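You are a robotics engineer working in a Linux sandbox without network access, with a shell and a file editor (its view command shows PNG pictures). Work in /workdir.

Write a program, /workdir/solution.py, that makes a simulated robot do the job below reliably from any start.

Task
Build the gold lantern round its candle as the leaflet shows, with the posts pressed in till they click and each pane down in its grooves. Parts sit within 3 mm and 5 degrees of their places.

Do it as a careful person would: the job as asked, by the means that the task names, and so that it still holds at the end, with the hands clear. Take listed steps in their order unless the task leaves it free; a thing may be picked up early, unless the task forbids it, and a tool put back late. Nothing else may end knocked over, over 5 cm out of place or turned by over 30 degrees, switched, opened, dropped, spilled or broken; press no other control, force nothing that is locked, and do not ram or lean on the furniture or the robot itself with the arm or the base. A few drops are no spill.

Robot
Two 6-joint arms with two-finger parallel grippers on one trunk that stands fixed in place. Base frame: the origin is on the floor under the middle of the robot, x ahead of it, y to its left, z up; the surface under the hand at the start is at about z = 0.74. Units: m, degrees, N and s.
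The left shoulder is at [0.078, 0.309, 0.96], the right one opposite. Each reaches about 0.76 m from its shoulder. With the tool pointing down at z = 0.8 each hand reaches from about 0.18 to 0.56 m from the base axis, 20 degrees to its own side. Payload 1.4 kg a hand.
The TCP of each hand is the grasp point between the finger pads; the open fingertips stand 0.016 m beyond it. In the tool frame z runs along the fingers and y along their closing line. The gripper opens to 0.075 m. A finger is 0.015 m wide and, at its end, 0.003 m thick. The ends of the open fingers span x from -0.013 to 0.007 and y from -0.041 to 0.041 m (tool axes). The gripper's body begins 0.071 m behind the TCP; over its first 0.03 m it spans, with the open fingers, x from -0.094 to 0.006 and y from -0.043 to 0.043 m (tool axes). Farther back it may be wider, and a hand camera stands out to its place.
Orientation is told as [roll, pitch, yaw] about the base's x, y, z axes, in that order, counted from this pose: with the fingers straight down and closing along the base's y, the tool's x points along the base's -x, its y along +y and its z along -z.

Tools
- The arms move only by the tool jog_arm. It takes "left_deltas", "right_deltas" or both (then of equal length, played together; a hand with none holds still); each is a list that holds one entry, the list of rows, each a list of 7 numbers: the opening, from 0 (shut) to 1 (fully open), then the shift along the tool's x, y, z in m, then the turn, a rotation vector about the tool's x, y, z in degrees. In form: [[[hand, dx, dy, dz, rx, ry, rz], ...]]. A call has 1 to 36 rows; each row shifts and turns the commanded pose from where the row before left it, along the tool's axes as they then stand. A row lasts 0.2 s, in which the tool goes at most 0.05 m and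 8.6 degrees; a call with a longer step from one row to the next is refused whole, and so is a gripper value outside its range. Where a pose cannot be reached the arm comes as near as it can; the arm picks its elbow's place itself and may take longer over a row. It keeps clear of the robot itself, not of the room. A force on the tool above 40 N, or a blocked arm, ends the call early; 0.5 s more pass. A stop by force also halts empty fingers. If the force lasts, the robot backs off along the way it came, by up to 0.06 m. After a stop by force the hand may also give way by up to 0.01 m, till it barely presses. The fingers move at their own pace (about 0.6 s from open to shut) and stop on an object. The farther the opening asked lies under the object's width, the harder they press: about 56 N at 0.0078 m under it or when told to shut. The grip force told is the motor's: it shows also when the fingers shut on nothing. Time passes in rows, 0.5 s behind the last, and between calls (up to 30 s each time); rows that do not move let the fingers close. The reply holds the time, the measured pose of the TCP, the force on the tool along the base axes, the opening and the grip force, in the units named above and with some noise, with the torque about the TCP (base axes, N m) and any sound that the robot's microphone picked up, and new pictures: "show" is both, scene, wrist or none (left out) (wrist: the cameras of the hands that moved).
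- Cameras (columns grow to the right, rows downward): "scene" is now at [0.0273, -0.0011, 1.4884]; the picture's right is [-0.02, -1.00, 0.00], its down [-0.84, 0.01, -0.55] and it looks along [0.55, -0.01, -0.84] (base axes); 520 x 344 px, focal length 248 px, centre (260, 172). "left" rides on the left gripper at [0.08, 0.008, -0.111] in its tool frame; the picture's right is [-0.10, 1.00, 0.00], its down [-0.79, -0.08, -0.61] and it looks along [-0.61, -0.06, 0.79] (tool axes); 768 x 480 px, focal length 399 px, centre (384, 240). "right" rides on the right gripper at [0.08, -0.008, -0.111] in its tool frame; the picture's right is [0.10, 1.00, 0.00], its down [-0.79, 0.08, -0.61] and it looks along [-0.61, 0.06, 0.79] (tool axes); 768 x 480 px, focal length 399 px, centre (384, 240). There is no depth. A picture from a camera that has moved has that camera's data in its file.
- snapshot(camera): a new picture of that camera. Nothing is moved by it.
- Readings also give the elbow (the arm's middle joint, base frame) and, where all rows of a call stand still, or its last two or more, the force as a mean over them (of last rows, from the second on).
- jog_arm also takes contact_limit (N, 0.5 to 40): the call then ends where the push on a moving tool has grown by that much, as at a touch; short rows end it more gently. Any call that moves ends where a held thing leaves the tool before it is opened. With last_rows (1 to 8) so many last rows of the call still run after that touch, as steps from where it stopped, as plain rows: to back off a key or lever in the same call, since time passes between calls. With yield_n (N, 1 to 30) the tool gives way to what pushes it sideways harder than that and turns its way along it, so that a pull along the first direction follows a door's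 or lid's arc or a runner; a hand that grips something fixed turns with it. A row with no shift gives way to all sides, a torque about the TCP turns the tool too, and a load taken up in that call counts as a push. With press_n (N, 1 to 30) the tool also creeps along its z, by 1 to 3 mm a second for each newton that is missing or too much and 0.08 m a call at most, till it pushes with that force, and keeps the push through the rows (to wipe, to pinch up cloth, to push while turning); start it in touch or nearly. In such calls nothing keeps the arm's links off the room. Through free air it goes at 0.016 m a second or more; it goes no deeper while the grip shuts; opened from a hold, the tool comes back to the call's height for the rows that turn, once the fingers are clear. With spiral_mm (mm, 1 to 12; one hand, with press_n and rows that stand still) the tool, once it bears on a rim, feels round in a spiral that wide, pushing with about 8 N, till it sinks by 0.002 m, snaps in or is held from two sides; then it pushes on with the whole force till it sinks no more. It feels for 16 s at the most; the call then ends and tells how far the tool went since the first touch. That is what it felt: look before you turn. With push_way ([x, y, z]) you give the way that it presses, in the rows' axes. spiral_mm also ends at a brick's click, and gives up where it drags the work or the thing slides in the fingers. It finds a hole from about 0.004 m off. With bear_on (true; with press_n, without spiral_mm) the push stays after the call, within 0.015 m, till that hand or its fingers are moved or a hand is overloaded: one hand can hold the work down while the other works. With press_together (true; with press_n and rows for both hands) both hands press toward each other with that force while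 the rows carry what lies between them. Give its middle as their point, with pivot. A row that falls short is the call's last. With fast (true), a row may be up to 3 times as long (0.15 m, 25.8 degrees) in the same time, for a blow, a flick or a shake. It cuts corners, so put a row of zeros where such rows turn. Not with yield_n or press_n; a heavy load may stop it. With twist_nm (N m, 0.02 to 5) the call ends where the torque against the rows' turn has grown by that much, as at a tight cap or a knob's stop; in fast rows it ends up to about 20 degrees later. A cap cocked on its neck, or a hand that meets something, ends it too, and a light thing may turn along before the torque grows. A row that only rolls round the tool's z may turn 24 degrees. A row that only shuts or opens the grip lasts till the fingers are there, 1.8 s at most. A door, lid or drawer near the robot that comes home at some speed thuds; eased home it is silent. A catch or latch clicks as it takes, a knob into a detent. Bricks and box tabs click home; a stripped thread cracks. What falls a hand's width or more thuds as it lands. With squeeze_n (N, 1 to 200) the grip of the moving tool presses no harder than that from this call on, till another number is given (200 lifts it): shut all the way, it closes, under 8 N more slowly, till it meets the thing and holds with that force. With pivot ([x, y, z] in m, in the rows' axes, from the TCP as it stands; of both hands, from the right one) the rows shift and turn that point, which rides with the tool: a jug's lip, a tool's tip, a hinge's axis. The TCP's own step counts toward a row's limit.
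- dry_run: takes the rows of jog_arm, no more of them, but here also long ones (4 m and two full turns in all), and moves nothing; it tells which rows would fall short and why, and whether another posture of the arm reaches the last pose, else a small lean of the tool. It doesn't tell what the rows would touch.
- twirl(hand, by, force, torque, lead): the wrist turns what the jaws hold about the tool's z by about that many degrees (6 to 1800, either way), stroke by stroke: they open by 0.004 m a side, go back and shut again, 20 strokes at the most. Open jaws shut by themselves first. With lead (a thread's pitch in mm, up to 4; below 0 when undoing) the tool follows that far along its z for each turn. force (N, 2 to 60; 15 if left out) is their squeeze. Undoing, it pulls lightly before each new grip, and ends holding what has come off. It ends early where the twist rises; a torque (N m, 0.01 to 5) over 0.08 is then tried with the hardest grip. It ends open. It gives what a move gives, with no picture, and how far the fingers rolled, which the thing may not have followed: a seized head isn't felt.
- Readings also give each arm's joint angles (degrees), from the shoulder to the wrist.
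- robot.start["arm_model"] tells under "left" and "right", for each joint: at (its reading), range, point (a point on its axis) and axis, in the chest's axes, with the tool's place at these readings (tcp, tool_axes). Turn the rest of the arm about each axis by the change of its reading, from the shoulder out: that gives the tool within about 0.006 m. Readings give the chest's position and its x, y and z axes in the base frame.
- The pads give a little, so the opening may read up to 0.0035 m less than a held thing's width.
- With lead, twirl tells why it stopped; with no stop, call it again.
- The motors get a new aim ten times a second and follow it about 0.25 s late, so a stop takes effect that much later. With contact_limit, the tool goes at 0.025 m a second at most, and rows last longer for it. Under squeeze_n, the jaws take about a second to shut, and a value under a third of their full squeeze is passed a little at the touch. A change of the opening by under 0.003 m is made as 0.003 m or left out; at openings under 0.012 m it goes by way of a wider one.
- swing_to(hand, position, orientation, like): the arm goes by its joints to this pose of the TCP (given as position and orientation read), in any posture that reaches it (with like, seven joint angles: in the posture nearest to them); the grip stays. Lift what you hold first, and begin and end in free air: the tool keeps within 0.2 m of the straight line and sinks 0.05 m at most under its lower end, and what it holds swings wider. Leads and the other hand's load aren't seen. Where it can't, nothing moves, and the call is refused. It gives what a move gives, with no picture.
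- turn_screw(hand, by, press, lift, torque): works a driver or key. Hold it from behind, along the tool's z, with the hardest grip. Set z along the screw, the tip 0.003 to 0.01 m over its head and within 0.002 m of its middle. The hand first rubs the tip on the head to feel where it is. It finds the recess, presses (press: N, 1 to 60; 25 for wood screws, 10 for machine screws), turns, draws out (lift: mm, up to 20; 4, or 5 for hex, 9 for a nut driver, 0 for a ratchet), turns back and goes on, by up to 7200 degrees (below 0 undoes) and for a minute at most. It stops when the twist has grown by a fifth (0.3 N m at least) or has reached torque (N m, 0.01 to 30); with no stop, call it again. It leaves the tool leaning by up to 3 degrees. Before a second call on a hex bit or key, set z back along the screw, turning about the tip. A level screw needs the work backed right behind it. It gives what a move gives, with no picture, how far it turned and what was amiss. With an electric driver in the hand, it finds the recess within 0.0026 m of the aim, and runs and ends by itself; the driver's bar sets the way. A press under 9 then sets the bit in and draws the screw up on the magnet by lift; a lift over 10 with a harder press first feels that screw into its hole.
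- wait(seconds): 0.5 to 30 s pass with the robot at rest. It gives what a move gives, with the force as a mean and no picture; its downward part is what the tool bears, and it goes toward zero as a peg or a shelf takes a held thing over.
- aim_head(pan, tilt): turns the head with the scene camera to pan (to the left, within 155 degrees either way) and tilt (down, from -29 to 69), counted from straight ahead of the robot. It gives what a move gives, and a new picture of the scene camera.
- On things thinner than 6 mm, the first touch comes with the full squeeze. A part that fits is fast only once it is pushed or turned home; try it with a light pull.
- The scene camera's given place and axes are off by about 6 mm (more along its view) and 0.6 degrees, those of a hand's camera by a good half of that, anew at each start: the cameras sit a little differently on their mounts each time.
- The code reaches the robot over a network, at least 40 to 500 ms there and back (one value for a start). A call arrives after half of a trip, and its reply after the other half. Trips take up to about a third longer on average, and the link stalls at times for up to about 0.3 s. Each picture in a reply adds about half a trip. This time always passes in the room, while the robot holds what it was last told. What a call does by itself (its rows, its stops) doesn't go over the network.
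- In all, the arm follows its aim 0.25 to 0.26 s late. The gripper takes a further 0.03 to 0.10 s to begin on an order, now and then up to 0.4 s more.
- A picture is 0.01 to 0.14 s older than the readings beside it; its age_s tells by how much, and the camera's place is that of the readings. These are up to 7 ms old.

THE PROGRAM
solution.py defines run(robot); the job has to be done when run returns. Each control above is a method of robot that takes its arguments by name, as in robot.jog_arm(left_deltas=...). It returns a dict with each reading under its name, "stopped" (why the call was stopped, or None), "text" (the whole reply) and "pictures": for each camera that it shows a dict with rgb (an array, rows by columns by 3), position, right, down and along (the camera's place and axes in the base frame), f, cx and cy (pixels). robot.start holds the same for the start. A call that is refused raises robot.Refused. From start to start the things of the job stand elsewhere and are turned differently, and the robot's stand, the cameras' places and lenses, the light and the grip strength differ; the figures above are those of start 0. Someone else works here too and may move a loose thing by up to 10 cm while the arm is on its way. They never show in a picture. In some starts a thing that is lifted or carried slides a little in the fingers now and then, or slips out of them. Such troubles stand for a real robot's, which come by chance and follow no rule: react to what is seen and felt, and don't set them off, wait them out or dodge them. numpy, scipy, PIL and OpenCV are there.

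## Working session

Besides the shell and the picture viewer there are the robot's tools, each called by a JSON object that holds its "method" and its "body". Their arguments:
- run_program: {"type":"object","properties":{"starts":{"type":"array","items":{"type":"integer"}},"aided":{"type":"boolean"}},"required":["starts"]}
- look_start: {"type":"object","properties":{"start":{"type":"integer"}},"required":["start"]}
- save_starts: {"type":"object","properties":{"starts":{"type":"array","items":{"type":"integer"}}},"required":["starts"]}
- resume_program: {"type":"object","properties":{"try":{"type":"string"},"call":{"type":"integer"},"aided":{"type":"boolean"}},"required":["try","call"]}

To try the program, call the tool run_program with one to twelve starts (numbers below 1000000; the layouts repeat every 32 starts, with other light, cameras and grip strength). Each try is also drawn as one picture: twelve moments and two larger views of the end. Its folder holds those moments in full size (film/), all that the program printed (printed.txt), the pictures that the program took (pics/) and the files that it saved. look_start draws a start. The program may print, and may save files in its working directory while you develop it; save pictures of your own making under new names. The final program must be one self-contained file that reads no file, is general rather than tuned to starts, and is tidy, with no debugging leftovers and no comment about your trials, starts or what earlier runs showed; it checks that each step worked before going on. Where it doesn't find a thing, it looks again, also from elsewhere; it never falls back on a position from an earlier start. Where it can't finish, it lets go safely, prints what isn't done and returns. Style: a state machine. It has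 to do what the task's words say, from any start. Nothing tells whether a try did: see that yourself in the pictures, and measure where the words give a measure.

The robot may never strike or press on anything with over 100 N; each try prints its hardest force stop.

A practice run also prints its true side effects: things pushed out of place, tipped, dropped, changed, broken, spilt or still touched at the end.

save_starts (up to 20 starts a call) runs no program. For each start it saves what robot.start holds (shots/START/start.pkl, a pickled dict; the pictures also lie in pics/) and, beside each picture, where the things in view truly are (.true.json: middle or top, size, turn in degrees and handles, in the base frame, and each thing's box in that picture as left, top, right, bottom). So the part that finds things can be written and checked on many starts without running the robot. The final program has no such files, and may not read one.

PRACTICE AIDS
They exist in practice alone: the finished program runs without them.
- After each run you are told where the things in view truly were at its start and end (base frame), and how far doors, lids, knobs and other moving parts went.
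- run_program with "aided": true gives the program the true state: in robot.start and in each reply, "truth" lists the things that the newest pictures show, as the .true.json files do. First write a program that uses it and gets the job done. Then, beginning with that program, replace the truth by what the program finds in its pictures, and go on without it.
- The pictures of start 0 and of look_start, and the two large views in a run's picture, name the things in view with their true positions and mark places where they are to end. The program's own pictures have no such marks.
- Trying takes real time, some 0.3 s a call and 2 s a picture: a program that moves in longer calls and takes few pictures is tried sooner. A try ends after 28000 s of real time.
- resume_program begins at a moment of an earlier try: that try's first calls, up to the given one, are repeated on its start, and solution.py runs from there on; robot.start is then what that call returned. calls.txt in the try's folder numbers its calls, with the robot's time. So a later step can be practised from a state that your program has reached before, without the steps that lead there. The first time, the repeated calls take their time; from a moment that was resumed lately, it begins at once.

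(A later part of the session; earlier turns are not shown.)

```bash
cd /workdir; cat src/58* src/60*
```

```text
# --------------------------------------------------------------------------
# Hunting for a thing that is lost, and may have fallen
# --------------------------------------------------------------------------
# A thing's colour, the height of its middle, and points (mm) that fill its outline.
BODIES = {"candle": ("wax", 0.031, np.vstack([round_points(15, z, 8) for z in (4, 22, 40, 58)])),
          "post": ("gold", 0.0535, np.vstack([corners(5, 5, z) for z in range(-8, 120, 14)])),
          "pane": ("trellis", 0.0585, lattice(range(-39, 40, 13), [0], range(4, 117, 18))),
          "roof": ("gold", 0.012, np.vstack([border(57, 57, 8, 20), border(30, 30, 20, 30)])),
          "base": ("gold", 0.01, np.vstack([border(60, 60, 15, 20), border(30, 30, 20, 30)])),
          "post block": ("wood", 0.01, border(110, 23, 15, 18)),
          "pane block": ("wood", 0.013, border(50, 90, 20, 18))}


class Clue:
    """What a picture tells of lost things: where their colours show without a known
    thing to account for them, and how far each pixel sees."""

    def __init__(self, bench, view):
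        camera, maps = view.camera.pose(), colour_maps(view)
        self.view, self.back, self.step = view, inv(camera), view.size[0] // 190
        pixels = np.stack(np.meshgrid(*(np.arange(0, size, self.step) for size in view.size)), -1)
        far = carry(camera, view.rays(pixels.reshape(-1, 2)) * 2)

        def depth(shape, T, margin):
            parts = first_hit(shape.solids, carry(inv(T), camera[:3, 3]), carry(inv(T), far), margin)
            return parts.reshape(pixels.shape[:2]) * 2

        depths = {thing: depth(thing.shape, thing.pose(), 0.003) for thing in bench.placed()}
        self.depth, self.maps = np.min([depth(*screen) for screen in bench.screens()] + list(depths.values()), 0), {}
        for kind, (colour, _, _) in BODIES.items():
            self.maps[kind] = sample(cv2.blur(maps[colour], (self.step, self.step)), pixels) * 1.6 - 0.6
            for thing in depths:
                if thing.kind == kind or colour in ("gold", "wood"):
                    self.maps[kind][(depths[thing] < 2) & (self.maps[kind] > 0.1)] = 0.1

    def matches(self, kind, points):
        """From 1 down to -0.6, how well points show a kind's colour. What is hidden counts 0."""
        seen = carry(self.back, points)
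        cells = np.rint(self.view.pixels(seen) / self.step).astype(int)
        within = np.clip(cells, 0, np.array(self.depth.shape[::-1]) - 1)
        cell, depth = (within[..., 1], within[..., 0]), seen[..., 2]
        return self.maps[kind][cell] * ((cells == within).all(-1) & (depth > 0.03) & (depth < self.depth[cell] + 0.01))


def backing(bench, kind, clues, poses):
    """How much the clues speak for each pose. The colour should show on the thing,
    but not all round it, and it should not have been there all along."""
    body = BODIES[kind][2]
    points = moved_balls(poses, balls((body, 0)))[..., :3]
    halo = points.mean(1)[:, None] + round_points(np.linalg.norm(body - body.mean(0), axis=1).max() + 30, 0, 10) / 1000
    scores = [clue.matches(kind, points).mean(1) - np.maximum(clue.matches(kind, halo), 0).mean(1) for clue in clues]
    old = np.maximum(bench.first_clue.matches(kind, points), 0).mean(1) if bench.first_clue else 0.0
    return (np.mean(scores, 0) - old) * np.sqrt(len(clues))


def likeliest_poses(bench, thing, clues, refuted):
    """Poses that the clues speak for, the best first. They touch something, keep away
    from refuted points, and rather lie flat and near where the thing was last."""
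    middle, random, others = shift(z=BODIES[thing.kind][1]), bench.random, bench.clutter([thing])
    others.floor = TABLE
    upright = shift(z=-BOXES[thing.kind][0][2] / 1000)
    rests = np.array([upright, LYING.get(thing.kind, upright)]) @ middle

    def poses(values):
        """Values are x, y, the height over a flat rest, two leans, the yaw and the rest's number."""
        T = turns(2, values[:, 5]) @ rests[values[:, 6].astype(int)]
        T[:, :3, :3] = Rotation.from_rotvec(values[:, 3:6] * [1, 1, 0], degrees=True).as_matrix() @ T[:, :3, :3]
        T[:, :3, 3] = values[:, :3] + (T[:, 2:3, 3] + TABLE) * Z
        return T @ inv(middle)

    def scores(values):
        T, lean = poses(values), np.hypot(values[:, 3], values[:, 4])
        gaps = others.gaps(moved_balls(T, BALLS[thing.kind]))
        unlikely = ramp(np.abs(gaps), 0.004, 0.03) + ramp(lean, 0, 8) * 0.08 + lean / 600 + np.abs(values[:, 2])
        unlikely += np.linalg.norm(values[:, :2] - thing.point()[:2], axis=1) / 2
        unlikely += (values[:, 0] < bench.edge) | (values[:, 0] > 0.72) | (np.abs(values[:, 1]) > 0.6)
        for point in refuted:
            unlikely += ramp(np.linalg.norm(values[:, :2] - point[:2], axis=1), 0.07, 0.03) * 0.6
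        return backing(bench, thing.kind, clues, T) - unlikely

    values = random.uniform((bench.edge, -0.6, 0, 0, 0, -180, 0), (0.72, 0.6, 0, 0, 0, 180, len(rests)), (16000, 7))
    values[:6000, :2] = thing.point()[:2] + random.normal(size=(6000, 2)) * 0.07
    values[:4000, 2:5] = random.uniform((0, -60, -60), (0.06, 60, 60), (4000, 3))
    values[:800, 2:5] = random.uniform((0, -15, -15), (0.16, 15, 15), (800, 3))
    merits, best = scores(values), np.zeros((12, 7))
    for k in range(len(best)):
        best[k] = values[merits.argmax()]
        merits[np.linalg.norm((values - best[k]) * [1, 1, 1, 0, 0, 0.0005, 1], axis=1) < 0.025] = -np.inf
    for size in np.geomspace(1, 0.08, 20):
        steps = random.normal(size=(len(best), 100, 7)) * size * [0.02, 0.02, 0.015, 15, 15, 30, 0]
        steps *= (random.random(steps.shape) < 0.6) * (np.arange(100) > 0)[:, None]
        merits = scores((best[:, None] + steps).reshape(-1, 7)).reshape(len(best), -1)
        best, merits = best + steps[np.arange(len(best)), merits.argmax(1)], merits.max(1)
    best = best[np.argsort(-merits)]
    flat = (np.hypot(best[:, 3], best[:, 4]) < 7) & (best[:, 2] < 0.008)
    best[flat, 2:5] = 0
    return poses(best), flat


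def free_places(bench, thing):
    """The places made for a thing that no other one is in, as (parent, pose on it)."""
    places = {"candle": [(bench.base, [CANDLE_PLACE])], "roof": [(bench.base, [ROOF_PLACE])],
              "post": [(bench.base, SOCKETS), (bench.post_block, POST_HOLES)],
              "pane": [(bench.base, GROOVES), (bench.pane_block, PANE_SLOTS)]}.get(thing.kind, [])
    return [(parent, place) for parent, spots in places for place in spots if parent.placed() and not any(
        other is not thing and norm(other.local[:3, 3] - place[:3, 3]) < 0.01 for other in bench.family(parent)[1:])]


def pose_guesses(bench, thing, clues, refuted):
    """What to try for a lost thing, as (parent, pose on it, doubt, pivot)."""
    middle, guesses = Z * BODIES[thing.kind][1], []
    for T, flat in list(zip(*likeliest_poses(bench, thing, clues, refuted)))[:4]:
        if thing.kind not in LYING:
            turn = wrap(yaw_of(T) - yaw_of(thing.pose()), PERIODS[thing.kind])
            T = T @ spin(yaw_of(thing.pose()) + turn - yaw_of(T))
        sigma = doubt(4, 0.7, 0.7, 4) if flat else doubt(4, 4, 5, 5)
        ends = sorted((T, T @ about(middle, pose(rot(Y * 180)))), key=lean_of)
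        for end in ends[:1 + (thing.kind in ("candle", "post") and lean_of(T) > 45)]:
            guesses.append((ROOM, end, sigma, pose(end[:3, :3].T, middle)))
    for parent, place in free_places(bench, thing):
        if norm((parent.pose() @ place)[:2, 3] - thing.point()[:2]) < 0.04:
            guesses.append((parent, place, bench.stray_in(parent), np.eye(4)))
    return guesses


def look_over(bench, points):
    """Views of some points: from each free hand, crosswise, and from the head."""
    arms, across = [arm for arm in bench.arms if not bench.family(arm)], None
    for arm in sorted(arms, key=lambda arm: norm(points.mean(0) - arm_foot(arm.side))):
        arm.asked_opening = FULL_OPENING
        with contextlib.suppress(Trouble):
            bench.travel(arm, *best_views(bench, arm, points.mean(0), points, across))
            across = heading(bearing(points.mean(0) - arm.camera.point()))
    views = [bench.scene_view()] + [arm.view() for arm in arms]
    bench.judge(views)
    return views


def hunt(bench, thing):
    """Look for a lost thing all round with the head, then closely at the likeliest places."""
    clues, refuted = [Clue(bench, bench.scene_view(pan)) for pan in (25, -25)], []
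    for attempt in range(6):
        points = carry(likeliest_poses(bench, thing, clues, refuted)[0][0], BODIES[thing.kind][2] / 1000)
        views, guesses = look_over(bench, points + Z * 0.005), []
        clues += [Clue(bench, view) for view in views]
        for parent, local, sigma, pivot in pose_guesses(bench, thing, clues, refuted):
            T = parent.pose() @ local
            score = backing(bench, thing.kind, clues[1 - len(views):], T[None])[0]
            if norm(carry(T, Z * BODIES[thing.kind][1]) - points.mean(0)) < 0.1:
                guesses.append((min(score, 0.5) / 2 + 0.15 * (parent is not ROOM), parent, local, sigma, pivot))
        if bench.try_poses(thing, views, guesses, 0.8):
            thing.misses = 0
            return
        refuted += [points.mean(0)] * (attempt % 2)
    raise Trouble(f"the {thing.kind} is not found")


# --------------------------------------------------------------------------
# The state machine. Each state is a method that returns the next one.
# --------------------------------------------------------------------------
TROUBLES_IN_A_ROW, TROUBLES_IN_ALL, REGRIPS = 10, 40, (4, 7)
DEPTHS = {"post block": 0.013, "pane block": 0.02}


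class Builder:
    def __init__(self, robot):
        self.robot, self.bench = robot, Bench(robot)
        self.done, self.sited, self.drawn = [], False, {}

    def run(self, state):
        troubles = 0
        while state:
            try:
                state = state()
            except (Trouble, self.robot.Refused) as trouble:
                print("Trouble:", trouble)
                troubles, self.bench.troubles = troubles + 1, self.bench.troubles + 1
                hopeful = self.bench.troubles < TROUBLES_IN_A_ROW and troubles < TROUBLES_IN_ALL
                state = self.recover if hopeful else self.give_up

    def survey(self):
        """Find what is not where it is believed to be: first with the hands where they are, then with them aside."""
        bench, before = self.bench, self.bench.base.pose()
        for aside in (False, True)[bench.edge is None:]:
            for arm in bench.arms[:2 * aside]:
                bench.park(arm)
            view = bench.scene_view()
            bench.edge = bench.edge or table_edge(view)
            seen, missing = bench.judge([view]) if bench.placed() else ([], [])
            for thing in bench.things:
                support, loose = bench.support(thing, seen, missing), thing.parent is ROOM
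                if loose and thing.misses < 2 and (support > 0 or thing.kind in PERIODS and bench.search(thing, view)):
                    thing.loosen(thing.sigma * thing.misses)
                elif aside and (thing.misses > 1 or loose and support < 0):
                    if (thing not in self.done or thing is bench.candle) and thing.parent not in bench.arms:
                        thing.lose()
        if not bench.first_clue and bench.placed() == bench.things:
            bench.first_clue = Clue(bench, view)
        self.sited &= bool(distance(before, bench.base.pose()) < 0.025)
        for arm in bench.arms:
            bench.look(arm)
        return self.decide

    def decide(self):
        bench = self.bench
        if not all(thing.known for thing in bench.things):
            return self.find
        if bench.candle.misses > 2:
            raise Trouble("the candle is no longer seen in its place")
        if not self.sited:
            return self.site_base
        for parts, state in (([bench.candle], self.set_candle), (bench.posts, self.set_post),
                             (bench.panes, self.set_pane), ([bench.roof], self.set_roof)):
            if any(part not in self.done for part in parts):
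                return state
        return self.inspect

    def find(self):
        """Look for a lost thing from elsewhere."""
        thing = next(thing for thing in self.bench.things if not thing.known)
        hunt(self.bench, thing)
        if thing in self.done and thing.parent is ROOM:
            self.done.remove(thing)
        return self.decide

    def site_base(self):
        bench, base = self.bench, self.bench.base
        cost, site = best_site(bench, bench.family(base))
        if bench.candle.parent is ROOM and base.parent is ROOM:
            if best_site(bench, [base, bench.candle])[0] < cost - 0.3:
                return self.set_candle
        if base.parent is not ROOM or distance(site, base.pose()) > 0.001 and self.choose([base], ROOM, [site]):
            job = self.fetch([base], ROOM, [site])
            lower_base(job)
            job.let_go()
        self.sited = True
        return self.decide

    def set_candle(self):
        job = self.fetch([self.bench.candle], self.bench.base, [CANDLE_PLACE])
        lower(job, 0.009)
        return self.finish(job)

    def set_post(self):
        job = self.fetch_next(self.bench.posts, SOCKETS, self.bench.left)
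        if insert_post(job):
            self.progress(job.thing)
        job.let_go()
        return self.decide

    def set_pane(self):
        job = self.fetch_next(self.bench.panes, GROOVES, self.bench.right)
        slide_pane(job)
        return self.finish(job)

    def set_roof(self):
        job = self.fetch([self.bench.roof], self.bench.base, [ROOF_PLACE])
        lower_roof(job)
        return self.finish(job)

    def inspect(self):
        bench = self.bench
        for arm in bench.arms:
            bench.park(arm)
        seen, missing = bench.judge([bench.scene_view()])
        if bench.roof in missing:
            self.done.remove(bench.roof)
            raise Trouble("the roof is not seen on the lantern")
        print("The lantern is built.")

    def recover(self):
        """Stop pushing, let go of what is not being carried, and get clear."""
        bench = self.bench
        for arm in bench.arms:
            for thing in bench.family(arm)[:1]:
                if arm.holds(arm.handling.width):
                    thing.loosen(SLACK[thing.kind] * 6 * thing.misses)
                else:
                    print(f"The {thing.kind} has slipped out of the fingers.")
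                    thing.lose()
                    arm.weight = 0.0
            arm.relax()
            if not bench.family(arm) and arm.asked_opening == 0:
                arm.grip(arm.opening + 0.02)
            back_off(bench, arm)
        for arm in bench.arms:
            if any(thing.misses > 2 for thing in bench.family(arm)[:1]):
                bench.park(arm)
                self.release(arm)
        return self.survey

    def give_up(self):
        """Put back what is in the hands, take them aside, and tell what is not done."""
        bench = self.bench
        for arm in bench.arms:
            for step in (self.put_back, self.release, bench.park):
                try:
                    step(arm)
                except (Trouble, self.robot.Refused) as trouble:
                    print("Trouble:", trouble)
        left = [part.kind for part in (bench.candle, *bench.posts, *bench.panes, bench.roof) if part not in self.done]
        print("Not done:", ", ".join(f"{kind} ({left.count(kind)})" for kind in dict.fromkeys(left)) or "the last check")

    def put_back(self, arm):
        for thing in self.bench.family(arm)[:1]:
            job = Carry(self.bench, thing, *arm.source)
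            lower(job, DEPTHS.get(getattr(job.onto, "kind", None), 0.0))
            job.let_go()

    def release(self, arm):
        """Lower what is still held onto whatever is under it, and open the fingers."""
        load = self.bench.load(arm)
        if load:
            tools = np.array([shift(z=-k) @ arm.pose() for k in np.arange(0, 0.3, 0.004)])
            gaps = self.bench.obstacles(arm).gaps(arm_balls(arm.frames(arm.joints_for(tools)), arm.opening, load))
            arm.move(tools[np.argmax(gaps < 0.002)])
            arm.weight = 0.0
            self.bench.family(arm)[0].lose()
        if arm.asked_opening == 0:
            arm.grip(arm.opening + 0.02)
            back_off(self.bench, arm)

    def progress(self, part):
        self.done.append(part)
        self.bench.troubles = 0

    def finish(self, job):
        job.let_go()
        if not job.seated():
            raise Trouble(f"the {job.thing.kind} does not sit in its place")
        self.progress(job.thing)
        return self.decide

    def choose(self, things, onto, places):
        """The easiest of these things to take to the first of these places that any can be taken to:
        (arm, thing, tool pose in its frame, place), or None."""
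        arms = [arm for arm in self.bench.arms if not self.bench.family(arm)]
        for place in places if arms else ():
            options = [(*best_grip(self.bench, thing, onto.pose() @ place, arms), thing) for thing in things]
            cost, arm, hold, thing = min(options, key=lambda option: option[0])
            if cost < np.inf:
                return arm, thing, hold, place
        return None

    def fetch(self, things, onto, places):
        """Have one of these things in a hand, so held that it can be set in at one of these places."""
        bench, thing = self.bench, things[0]
        if thing.parent in bench.arms and bench.troubles in REGRIPS:
            self.put_back(thing.parent)
        if thing.parent not in bench.arms:
            choice = self.choose(things, onto, places)
            if not choice and thing.kind == "pane" and thing.parent is ROOM:
                self.pick_up_flat(thing, onto.pose() @ places[0])
                return self.fetch(things, onto, places)
            if not choice and handling_of(thing) in FALLEN.values():
                self.turn_round(thing, [onto.pose() @ place for place in places])
                choice = self.choose(things, onto, places)
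            if not choice:
                raise Trouble(f"no hand can take a {thing.kind} to its place")
            arm, thing, hold, place = choice
            take(bench, arm, thing, hold)
            places = [place] + places
        for place in places:
            job = Carry(bench, thing, onto, place)
            if job.cost < np.inf:
                return job
        self.put_back(thing.parent)
        raise Trouble(f"the {thing.kind} cannot be set in as it was held")

    def turn_round(self, thing, goals):
        """Lay a fallen thing down where it is easier to take."""
        cost, arm, hold, rest = best_rest(self.bench, thing, goals, self.bench.arms)
        if cost < np.inf:
            take(self.bench, arm, thing, hold)
            job = Carry(self.bench, thing, ROOM, rest)
            lower(job, 0.0)
            job.let_go()

    def pick_up_flat(self, pane, goal):
        for _ in range(8):
            cost, holder, stop, arm, hold, station = best_stop(self.bench, pane, goal)
            if cost == np.inf:
                break
            x, y, z, _, _, yaw = offset(inv(stop @ BEFORE_STOP) @ face_of(pane))
            if max(abs(x) / 12, abs(y) / 10, z / 4, abs(wrap(yaw, 180)) / 7) < 1:
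                return tip_up(self.bench, arm, pane, holder, stop, hold)
            slide_flat(self.bench, pane, station)
        raise Trouble("the pane cannot be brought to a stop to be tipped up")

    def fetch_next(self, parts, places, arm):
        """Fetch the next post or pane: one that has strayed, else one from its block. The far places come first."""
        bench, base = self.bench, self.bench.base
        filled = [part.local[:3, 3] for part in parts if part.parent is base]
        places = [place for place in places if all(norm(place[:3, 3] - spot) > 0.01 for spot in filled)]
        places.sort(key=lambda place: bench.whim() / 4 - norm((base.pose() @ place)[:2, 3] - arm_foot(arm.side)[:2]))
        parts = [part for part in parts if part not in self.done]
        for part in parts:
            if part.parent is base:
                return self.fetch([part], base, [part.local] + places)
            if part.parent in (ROOM, *bench.arms):
                return self.fetch([part], base, places)
        return self.fetch(self.bring_in_reach(parts, base.pose() @ places[0], arm), base, places)

    def bring_in_reach(self, parts, goal, arm):
        """Draw a block nearer if some of its parts are hard to take, and put it back
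        for the last part. Gives the parts that may be taken now."""
        bench, block = self.bench, parts[0].parent
        if block not in self.drawn and len(parts) > 1:
            worst = max(best_grip(bench, part, goal, bench.arms)[0] for part in parts)
            cost, handle, way = best_draw(bench, arm, parts, goal) if worst > 1.6 + bench.troubles else [np.inf] * 3
            if cost < worst:
                self.drawn[block] = handle, block.point()
                drag_block(bench, arm, handle, way)
        if block in self.drawn:
            handle, home = self.drawn[block]
            if parts != [handle]:
                return [part for part in parts if part is not handle]
            for leeway in (LEEWAY, LEEWAY, LEEWAY + 0.01):
                way = (home - block.point()) * [1, 1, 0]
                short = way - unit(way) * leeway
                if norm(way) > leeway + 0.007 and best_drag(bench, arm, handle, short)[0] < np.inf:
                    drag_block(bench, arm, handle, short)
        return parts


def run(robot):
    builder = Builder(robot)
    builder.run(builder.survey)
```

```bash
cd /workdir; cat src/28* src/30* | head -340; cat dev/x_lib.py dev/x_res.py dev/x_drop.py dev/mk.sh; ls runs/029_start7/pics | tail -5; cat runs/029_start7/printed.txt | tail -30
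```

```text
# --------------------------------------------------------------------------
# What is believed about the places of cameras, hands and things
# --------------------------------------------------------------------------
def doubt(across, up, tilt, yaw):
    """Standard deviations, in mm and degrees, of a nudge."""
    return np.array([across, across, up, tilt, tilt, yaw], float)


class Belief:
    """All estimated values, with their joint covariance."""

    def __init__(self):
        self.x, self.covariance = np.zeros(0), np.zeros((0, 0))

    def add(self, sigma):
        slots = slice(len(self.x), len(self.x) + len(sigma))
        self.x = np.pad(self.x, (0, len(sigma)))
        self.covariance = np.pad(self.covariance, (0, len(sigma)))
        self.loosen(slots, sigma)
        return slots

    def loosen(self, slots, sigma, keep=1.0):
        """Keep a part of what is known of some values, and add doubt."""
        self.x[slots] *= keep
        self.covariance[slots] *= keep
        self.covariance[:, slots] *= keep
        self.covariance[slots, slots] += np.diag(np.square(sigma))

    def expect_small(self, slope, sigma):
        """Take it that slope @ x is zero, give or take sigma."""
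        cross = self.covariance @ slope.T
        self.covariance -= cross @ np.linalg.solve(slope @ cross + sigma ** 2 * np.eye(len(slope)), cross.T)

    def save(self):
        return self.x.copy(), self.covariance.copy()

    def restore(self, saved):
        self.x, self.covariance = saved[0].copy(), saved[1].copy()


class Room:
    """The frame in which all poses are finally given."""

    def pose(self):
        return np.eye(4)

    def slope(self):
        return 0.0

    def loosen(self, sigma):
        pass


ROOM = Room()


class Node:
    """Something whose pose, relative to a parent, is estimated."""

    def __init__(self, belief, sigma, local=np.eye(4)):
        self.belief, self.slots = belief, belief.add(sigma)
        self.parent, self.local, self.pivot = ROOM, local, np.eye(4)

    def relative(self, x):
        return self.local @ self.pivot @ nudge(x) @ inv(self.pivot)

    def pose(self):
        return self.parent.pose() @ self.relative(self.belief.x[self.slots])

    def point(self):
        return self.pose()[:3, 3]

    def slope(self):
        """The twist (m, radians, about the room's origin) for a unit change of each value."""
        x = self.belief.x[self.slots]
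        above, slope = self.parent.pose(), np.zeros((6, len(self.belief.x))) + self.parent.slope()
        back = inv(above @ self.relative(x))
        for k, step in enumerate(np.eye(len(x)) * 1e-4):
            D = (above @ self.relative(x + step) @ back - np.eye(4)) * 1e4
            slope[:, self.slots.start + k] = [*D[:3, 3], D[2, 1], D[0, 2], D[1, 0]]
        return slope

    def loosen(self, sigma):
        self.belief.loosen(self.slots, sigma)


class Thing(Node):
    def __init__(self, belief, kind, shape=None):
        super().__init__(belief, np.zeros(6))
        self.kind, self.shape = kind, shape or SHAPES[kind]
        self.known, self.sigma, self.misses = False, np.zeros(6), 0

    def put(self, parent, local, sigma, pivot=np.eye(4)):
        """Begin anew from this pose. The doubt applies in the frame pivot, given in the thing's."""
        self.parent, self.local, self.sigma, self.pivot, self.known = parent, local, sigma, pivot, True
        self.belief.loosen(self.slots, sigma, keep=0.0)

    def lose(self):
        """Give it up for lost, keeping only its last pose."""
        self.put(ROOM, self.pose(), np.zeros(6))
        self.known, self.misses = False, 2

    def placed(self):
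        return self.known and (not isinstance(self.parent, Thing) or self.parent.placed())


# --------------------------------------------------------------------------
# Pictures, and fitting the edges of known shapes to them
# --------------------------------------------------------------------------
class View:
    """A picture, and the node that stands for its camera."""

    def __init__(self, picture, camera, noise=1.5):
        self.camera, self.noise = camera, noise
        self.f = float(picture["f"])
        self.centre = np.array([picture["cx"], picture["cy"]], float) - 0.5
        self.size = np.array(picture["rgb"].shape[1::-1])
        r, g, b = cv2.split(cv2.GaussianBlur(picture["rgb"].astype(np.float32), (0, 0), 0.7))
        grey = (r + g + b) / 3
        self.channels = cv2.merge([grey, 1.2 * (r - b), 1.2 * (r + b - 2 * g)])
        r, g, b = np.log(r + 12), np.log(g + 12), np.log(b + 12)
        self.tints = cv2.merge([r - b, r + b - 2 * g, np.log(grey + 12)])

    def pixels(self, points):
        """Pixels of points given in the camera's frame."""
        return points[..., :2] / np.maximum(points[..., 2:], 1e-3) * self.f + self.centre

    def rays(self, pixels):
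        """Directions, in the camera's frame, through pixels."""
        flat = (np.asarray(pixels, float) - self.centre) / self.f
        return np.concatenate([flat, np.ones_like(flat[..., :1])], -1)

    def inside(self, pixels, margin=0):
        return np.all((pixels >= margin) & (pixels <= self.size - 1 - margin), -1)


def camera_pose(picture):
    axes = np.array([picture["right"], picture["down"], picture["along"]], float).T
    return pose(Rotation.from_matrix(axes).as_matrix(), picture["position"])


def sample(image, pixels):
    """Values of an image at a two-dimensional array of pixels."""
    pixels = np.asarray(pixels, np.float32)
    return cv2.remap(image, pixels[..., 0], pixels[..., 1], cv2.INTER_LINEAR,
                     borderMode=cv2.BORDER_REPLICATE)


def first_hit(solids, eye, points, grow):
    """At what part of the way from the eye to each point it first meets a convex solid
    that is grown by a margin; 1 if it meets none."""
    first = np.ones(len(points))
    for planes in solids:
        at_eye = planes[:, :3] @ eye + planes[:, 3] - grow
        at_point = points @ planes[:, :3].T + planes[:, 3] - grow
        slope = at_point - at_eye
        cross = -at_eye / np.where(np.abs(slope) < 1e-12, 1e-12, slope)
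        enter = np.where(slope < 0, cross, 0).max(1)
        leave = np.where(slope >= 0, cross, 1).min(1)
        first = np.where((enter > 0) & (enter < np.minimum(leave, first)), enter, first)
    return first


def hidden_by(screens, eye, points):
    """Which points are hidden by screens, each a shape, its pose and a margin."""
    hidden = np.zeros(len(points), bool)
    for shape, T, margin in screens:
        back = inv(T)
        hidden[~hidden] = first_hit(shape.solids, carry(back, eye), carry(back, points[~hidden]), margin) < 1
    return hidden


def visible_edges(view, things, screens):
    """The edge samples that a view should show, no closer than three pixels:
    their points and directions in the room, and the numbers of their things."""
    camera = view.camera.pose()
    eye, back = camera[:3, 3], inv(camera)
    poses = [thing.pose() for thing in things]
    found = [np.zeros((0, 7))]
    for number, (thing, T) in enumerate(zip(things, poses)):
        own_eye = carry(inv(T), eye)
        edges = thing.shape.edges_from(own_eye)
        seen = carry(back @ T, edges[:, :3])
        edges = edges[(seen[:, 2] > 0.02) & view.inside(view.pixels(seen), 3)]
        edges = edges[first_hit(thing.shape.solids, own_eye, edges[:, :3], -0.0003) == 1]
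        found.append(np.c_[carry(T, edges[:, :3]), edges[:, 3:] @ T[:3, :3].T, np.full(len(edges), number)])
    found = np.vstack(found)
    found = found[~hidden_by(screens, eye, found[:, :3])]
    for number, (thing, T) in enumerate(zip(things, poses)):
        found = found[(found[:, 6] == number) | ~hidden_by([(thing.shape, T, -0.0002)], eye, found[:, :3])]
    cells = view.pixels(carry(back, found[:, :3])) // 3
    found = found[np.sort(np.unique(cells @ [1, 1000], return_index=True)[1])]
    return found[:, :3], found[:, 3:6], found[:, 6].astype(int)


class Samples:
    """A view's edge samples: pixels, normals, and how far each moves along its
    normal for a unit change of each estimated value."""

    def __init__(self, view, things, screens, slopes):
        points, ways, self.numbers = visible_edges(view, things, screens)
        camera = view.camera.pose()
        seen = carry(inv(camera), points)
        self.view, self.pixels = view, view.pixels(seen)
        along = view.pixels(seen + ways @ camera[:3, :3] * 1e-4) - self.pixels
        self.normals = along[:, ::-1] * [1, -1] / (np.linalg.norm(along, axis=1)[:, None] + 1e-9)
        push = np.c_[self.normals, -(self.normals * seen[:, :2]).sum(1) / seen[:, 2]] * view.f / seen[:, 2:]
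        push = push @ camera[:3, :3].T
        wrench = np.c_[push, np.cross(points, push)]
        self.slope, self.signs = -wrench @ slopes[view.camera], np.zeros(len(points))
        for number in np.unique(self.numbers):
            own, thing = self.numbers == number, things[number]
            self.slope[own] += wrench[own] @ slopes[thing]
            if thing.shape.warm:
                behind = [carry(camera, view.rays(self.pixels[own] + self.normals[own] * k) * (seen[own, 2:] + 0.3))
                          for k in (-2, 2)]
                covered = [hidden_by([(thing.shape, thing.pose(), 0)], camera[:3, 3], far) for far in behind]
                self.signs[own] = covered[0] * 1.0 - covered[1]

    def profiles(self, reach):
        """Edge strength along each normal. A sign tells that the colour gets less
        warm along the normal, as it does from gold to the background."""
        steps = np.arange(-reach - 1, reach + 2)
        track = self.pixels[:, None] + self.normals[:, None] * steps[None, :, None]
        along = self.normals[:, None, ::-1] * [1.5, -1.5]
        values = sum(sample(self.view.channels, track + along * k) for k in (-1, 0, 1)) / 3
        change = values[:, 2:] - values[:, :-2]
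        size = np.linalg.norm(change, axis=2)
        agree = -change[..., 1] / (size + 1e-6) * self.signs[:, None]
        strength = size / (cv2.blur(values[..., 0], (9, 1))[:, 1:-1] + 25)
        strength *= np.where(self.signs[:, None] != 0, np.clip(0.55 + agree, 0.15, 1.3), 1)
        return strength * self.view.inside(track[:, 1:-1], 1)


def nearest_peaks(strength, spread):
    """For each sample and each offset: the best edge nearby and its weight."""
    n, width = strength.shape
    left, mid, right = strength[:, :-2], strength[:, 1:-1], strength[:, 2:]
    is_peak = (mid > left) & (mid >= right) & (mid > 0.035)
    fine = 0.5 * (left - right) / np.minimum(left - 2 * mid + right, -1e-6)
    steps = np.arange(width) - width // 2
    places = steps[1:-1] + np.clip(fine, -0.5, 0.5)
    weights = np.where(is_peak, mid ** 2 / (mid ** 2 + 0.10 ** 2), 0)
    best = np.argsort(-weights, 1)[:, :8]
    places, weights = np.take_along_axis(places, best, 1), np.take_along_axis(weights, best, 1)
    near = weights[:, None] / (1 + ((places[:, None] - steps[None, :, None]) / spread) ** 2)
    pick = near.argmax(2)
    return np.take_along_axis(places, pick, 1), np.take_along_axis(weights, pick, 1)


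def best_step(J, strength, noise, used, tries, spreads):
    """The step, in standard deviations, that lays the samples on the strongest
    edges, tried from many random beginnings. used is the step already taken."""
    reach, size, rows = strength.shape[1] // 2, J.shape[1], np.arange(len(J))
    outer = (J[:, :, None] * J[:, None, :]).reshape(len(J), -1)
    steps = np.random.default_rng(0).normal(size=(tries, size)) - used
    steps *= np.minimum(1, 0.6 * reach / (np.sqrt(((steps @ J.T) ** 2).mean(1)) + 1e-9))[:, None]
    steps[0] = 0
    for spread in spreads:
        places, weights = nearest_peaks(strength, spread)
        for _ in range(4):
            at = steps @ J.T
            index = np.clip(np.rint(at).astype(int) + reach, 0, 2 * reach)
            aim, weight = places[rows, index], weights[rows, index]
            near = 1 / (1 + ((aim - at) / spread) ** 2)
            trust = weight * near ** 2 / noise ** 2
            H = (trust @ outer).reshape(-1, size, size) + np.eye(size)
            steps = np.linalg.solve(H, ((trust * aim) @ J - used)[..., None])[..., 0]
        scores = (weight * near).sum(1) - ((used + steps) ** 2).sum(1)
        order = np.argsort(-scores)
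        steps, best = steps[order[:len(order) // 3 + 1]], order[0]
    return steps[0], H[best], (np.abs(aim - at)[best] < 1.3) & (weight[best] > 0.2)


class Fit:
    """For each thing, which of its edge samples in view met an edge."""

    def __init__(self, met):
        self.met = met

    def count(self, thing):
        return len(self.met.get(thing, ()))

    def share(self, *things):
        met = np.concatenate([self.met.get(thing, ()) for thing in things or self.met] + [()])
        return float(met.mean()) if len(met) else 0.0


def fit_edges(belief, views, things, screens):
    """Change the belief so that the things' edges lie on those in the pictures.
    screens() gives what else hides them."""
    prior = belief.x.copy()
    values, vectors = np.linalg.eigh(belief.covariance)
    root = vectors * np.sqrt(np.maximum(values, 0))
    used = np.zeros(len(prior))
    slopes = {node: node.slope() @ root for node in things + [view.camera for view in views]}
    for stage, spreads in enumerate(((5, 3, 1.5), (2, 1.2), (1.0,))):
        groups = [Samples(view, things, screens(), slopes) for view in views]
        groups = [group for group in groups if len(group.pixels)]
        if not groups:
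            return Fit({})
        J = np.vstack([group.slope for group in groups])
        ways = np.linalg.eigh(J.T @ J)[1][:, ::-1]
        effects = np.abs(J @ ways).max(0)
        reach, tries, keep = 6, 1, effects >= min(0.03, effects.max())
        if stage == 0:
            range_px = np.percentile(np.linalg.norm(J, axis=1), 90)
            reach, tries = int(np.clip(3 * range_px + 3, 6, 60)), int(np.clip(3 * range_px ** 2, 12, 400))
            keep = effects >= min(max(0.7, np.sort(effects)[-min(18, len(effects))]), effects.max())
        ways = ways[:, keep]
        strength = np.vstack([group.profiles(reach) for group in groups])
        noise = np.concatenate([np.full(len(group.pixels), group.view.noise) for group in groups])
        step, H, met = best_step(J @ ways, strength, noise, used @ ways, tries, spreads)
        used += ways @ step
        belief.x = prior + root @ used
    learnt = root @ ways
    belief.covariance = belief.covariance - learnt @ (np.eye(len(H)) - np.linalg.inv(H)) @ learnt.T
    numbers = np.concatenate([group.numbers for group in groups])
    outlines = np.concatenate([group.signs != 0 for group in groups])
    return Fit({thing: met[(numbers == number) & (outlines | (not thing.shape.faint))]
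                for number, thing in enumerate(things)})


def resumed(robot,path):
    robot=Tap(robot)
    st=robot.start;robot.start=pickle.load(open('/workdir/shots/0/start.pkl','rb'));b=Builder(robot);robot.start=st
    d,pl,name=pickle.load(open('/workdir/runs/'+path,'rb'));load_state(b.bench,d);b.__dict__.update(unplain(b,pl));return b
def truth_of(b,name='trellis pane'):
    log('   TRUTH',[(np.round(np.array(t['centre'])*1000,1).tolist(),t.get('yaw'),np.round(np.array(t['foot_top_z'])*1000,1).tolist()) for t in b.robot.truth or [] if t['name']==name and t['centre'][2]<.8])
RESUME='/workdir/runs/026_start7/state_759.pkl'
DROPS={'candle':[.3],'post':[.6,None,None,.9,None,None,1.,None,.0,None,.45],'roof':[.85]}
#!/bin/bash
# mk.sh [extra files]: build solution.py with the harness
cd /workdir; cat src/*.py dev/tail.py "$@" > solution.py; python -c "import ast;ast.parse(open('solution.py').read())"
993_right.png
996_right.json
996_right.png
999_right.json
999_right.png
96 set_pane Trouble: the fingers missed the pane
113 set_pane Trouble: the pane is not seen where it should be
122 set_pane Trouble: no hand can reach the pane to slide it
143 set_pane Trouble: the fingers missed the pane
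165 set_pane Trouble: the pane is not seen where it should be
183 set_pane Trouble: the pane is not seen where it should be
220 set_pane Trouble: the fingers missed the pane
267 set_pane Trouble: the fingers missed the pane
Not done: pane (1), roof (1)
calls 273 pics 92 real s 285 cpu 48
```

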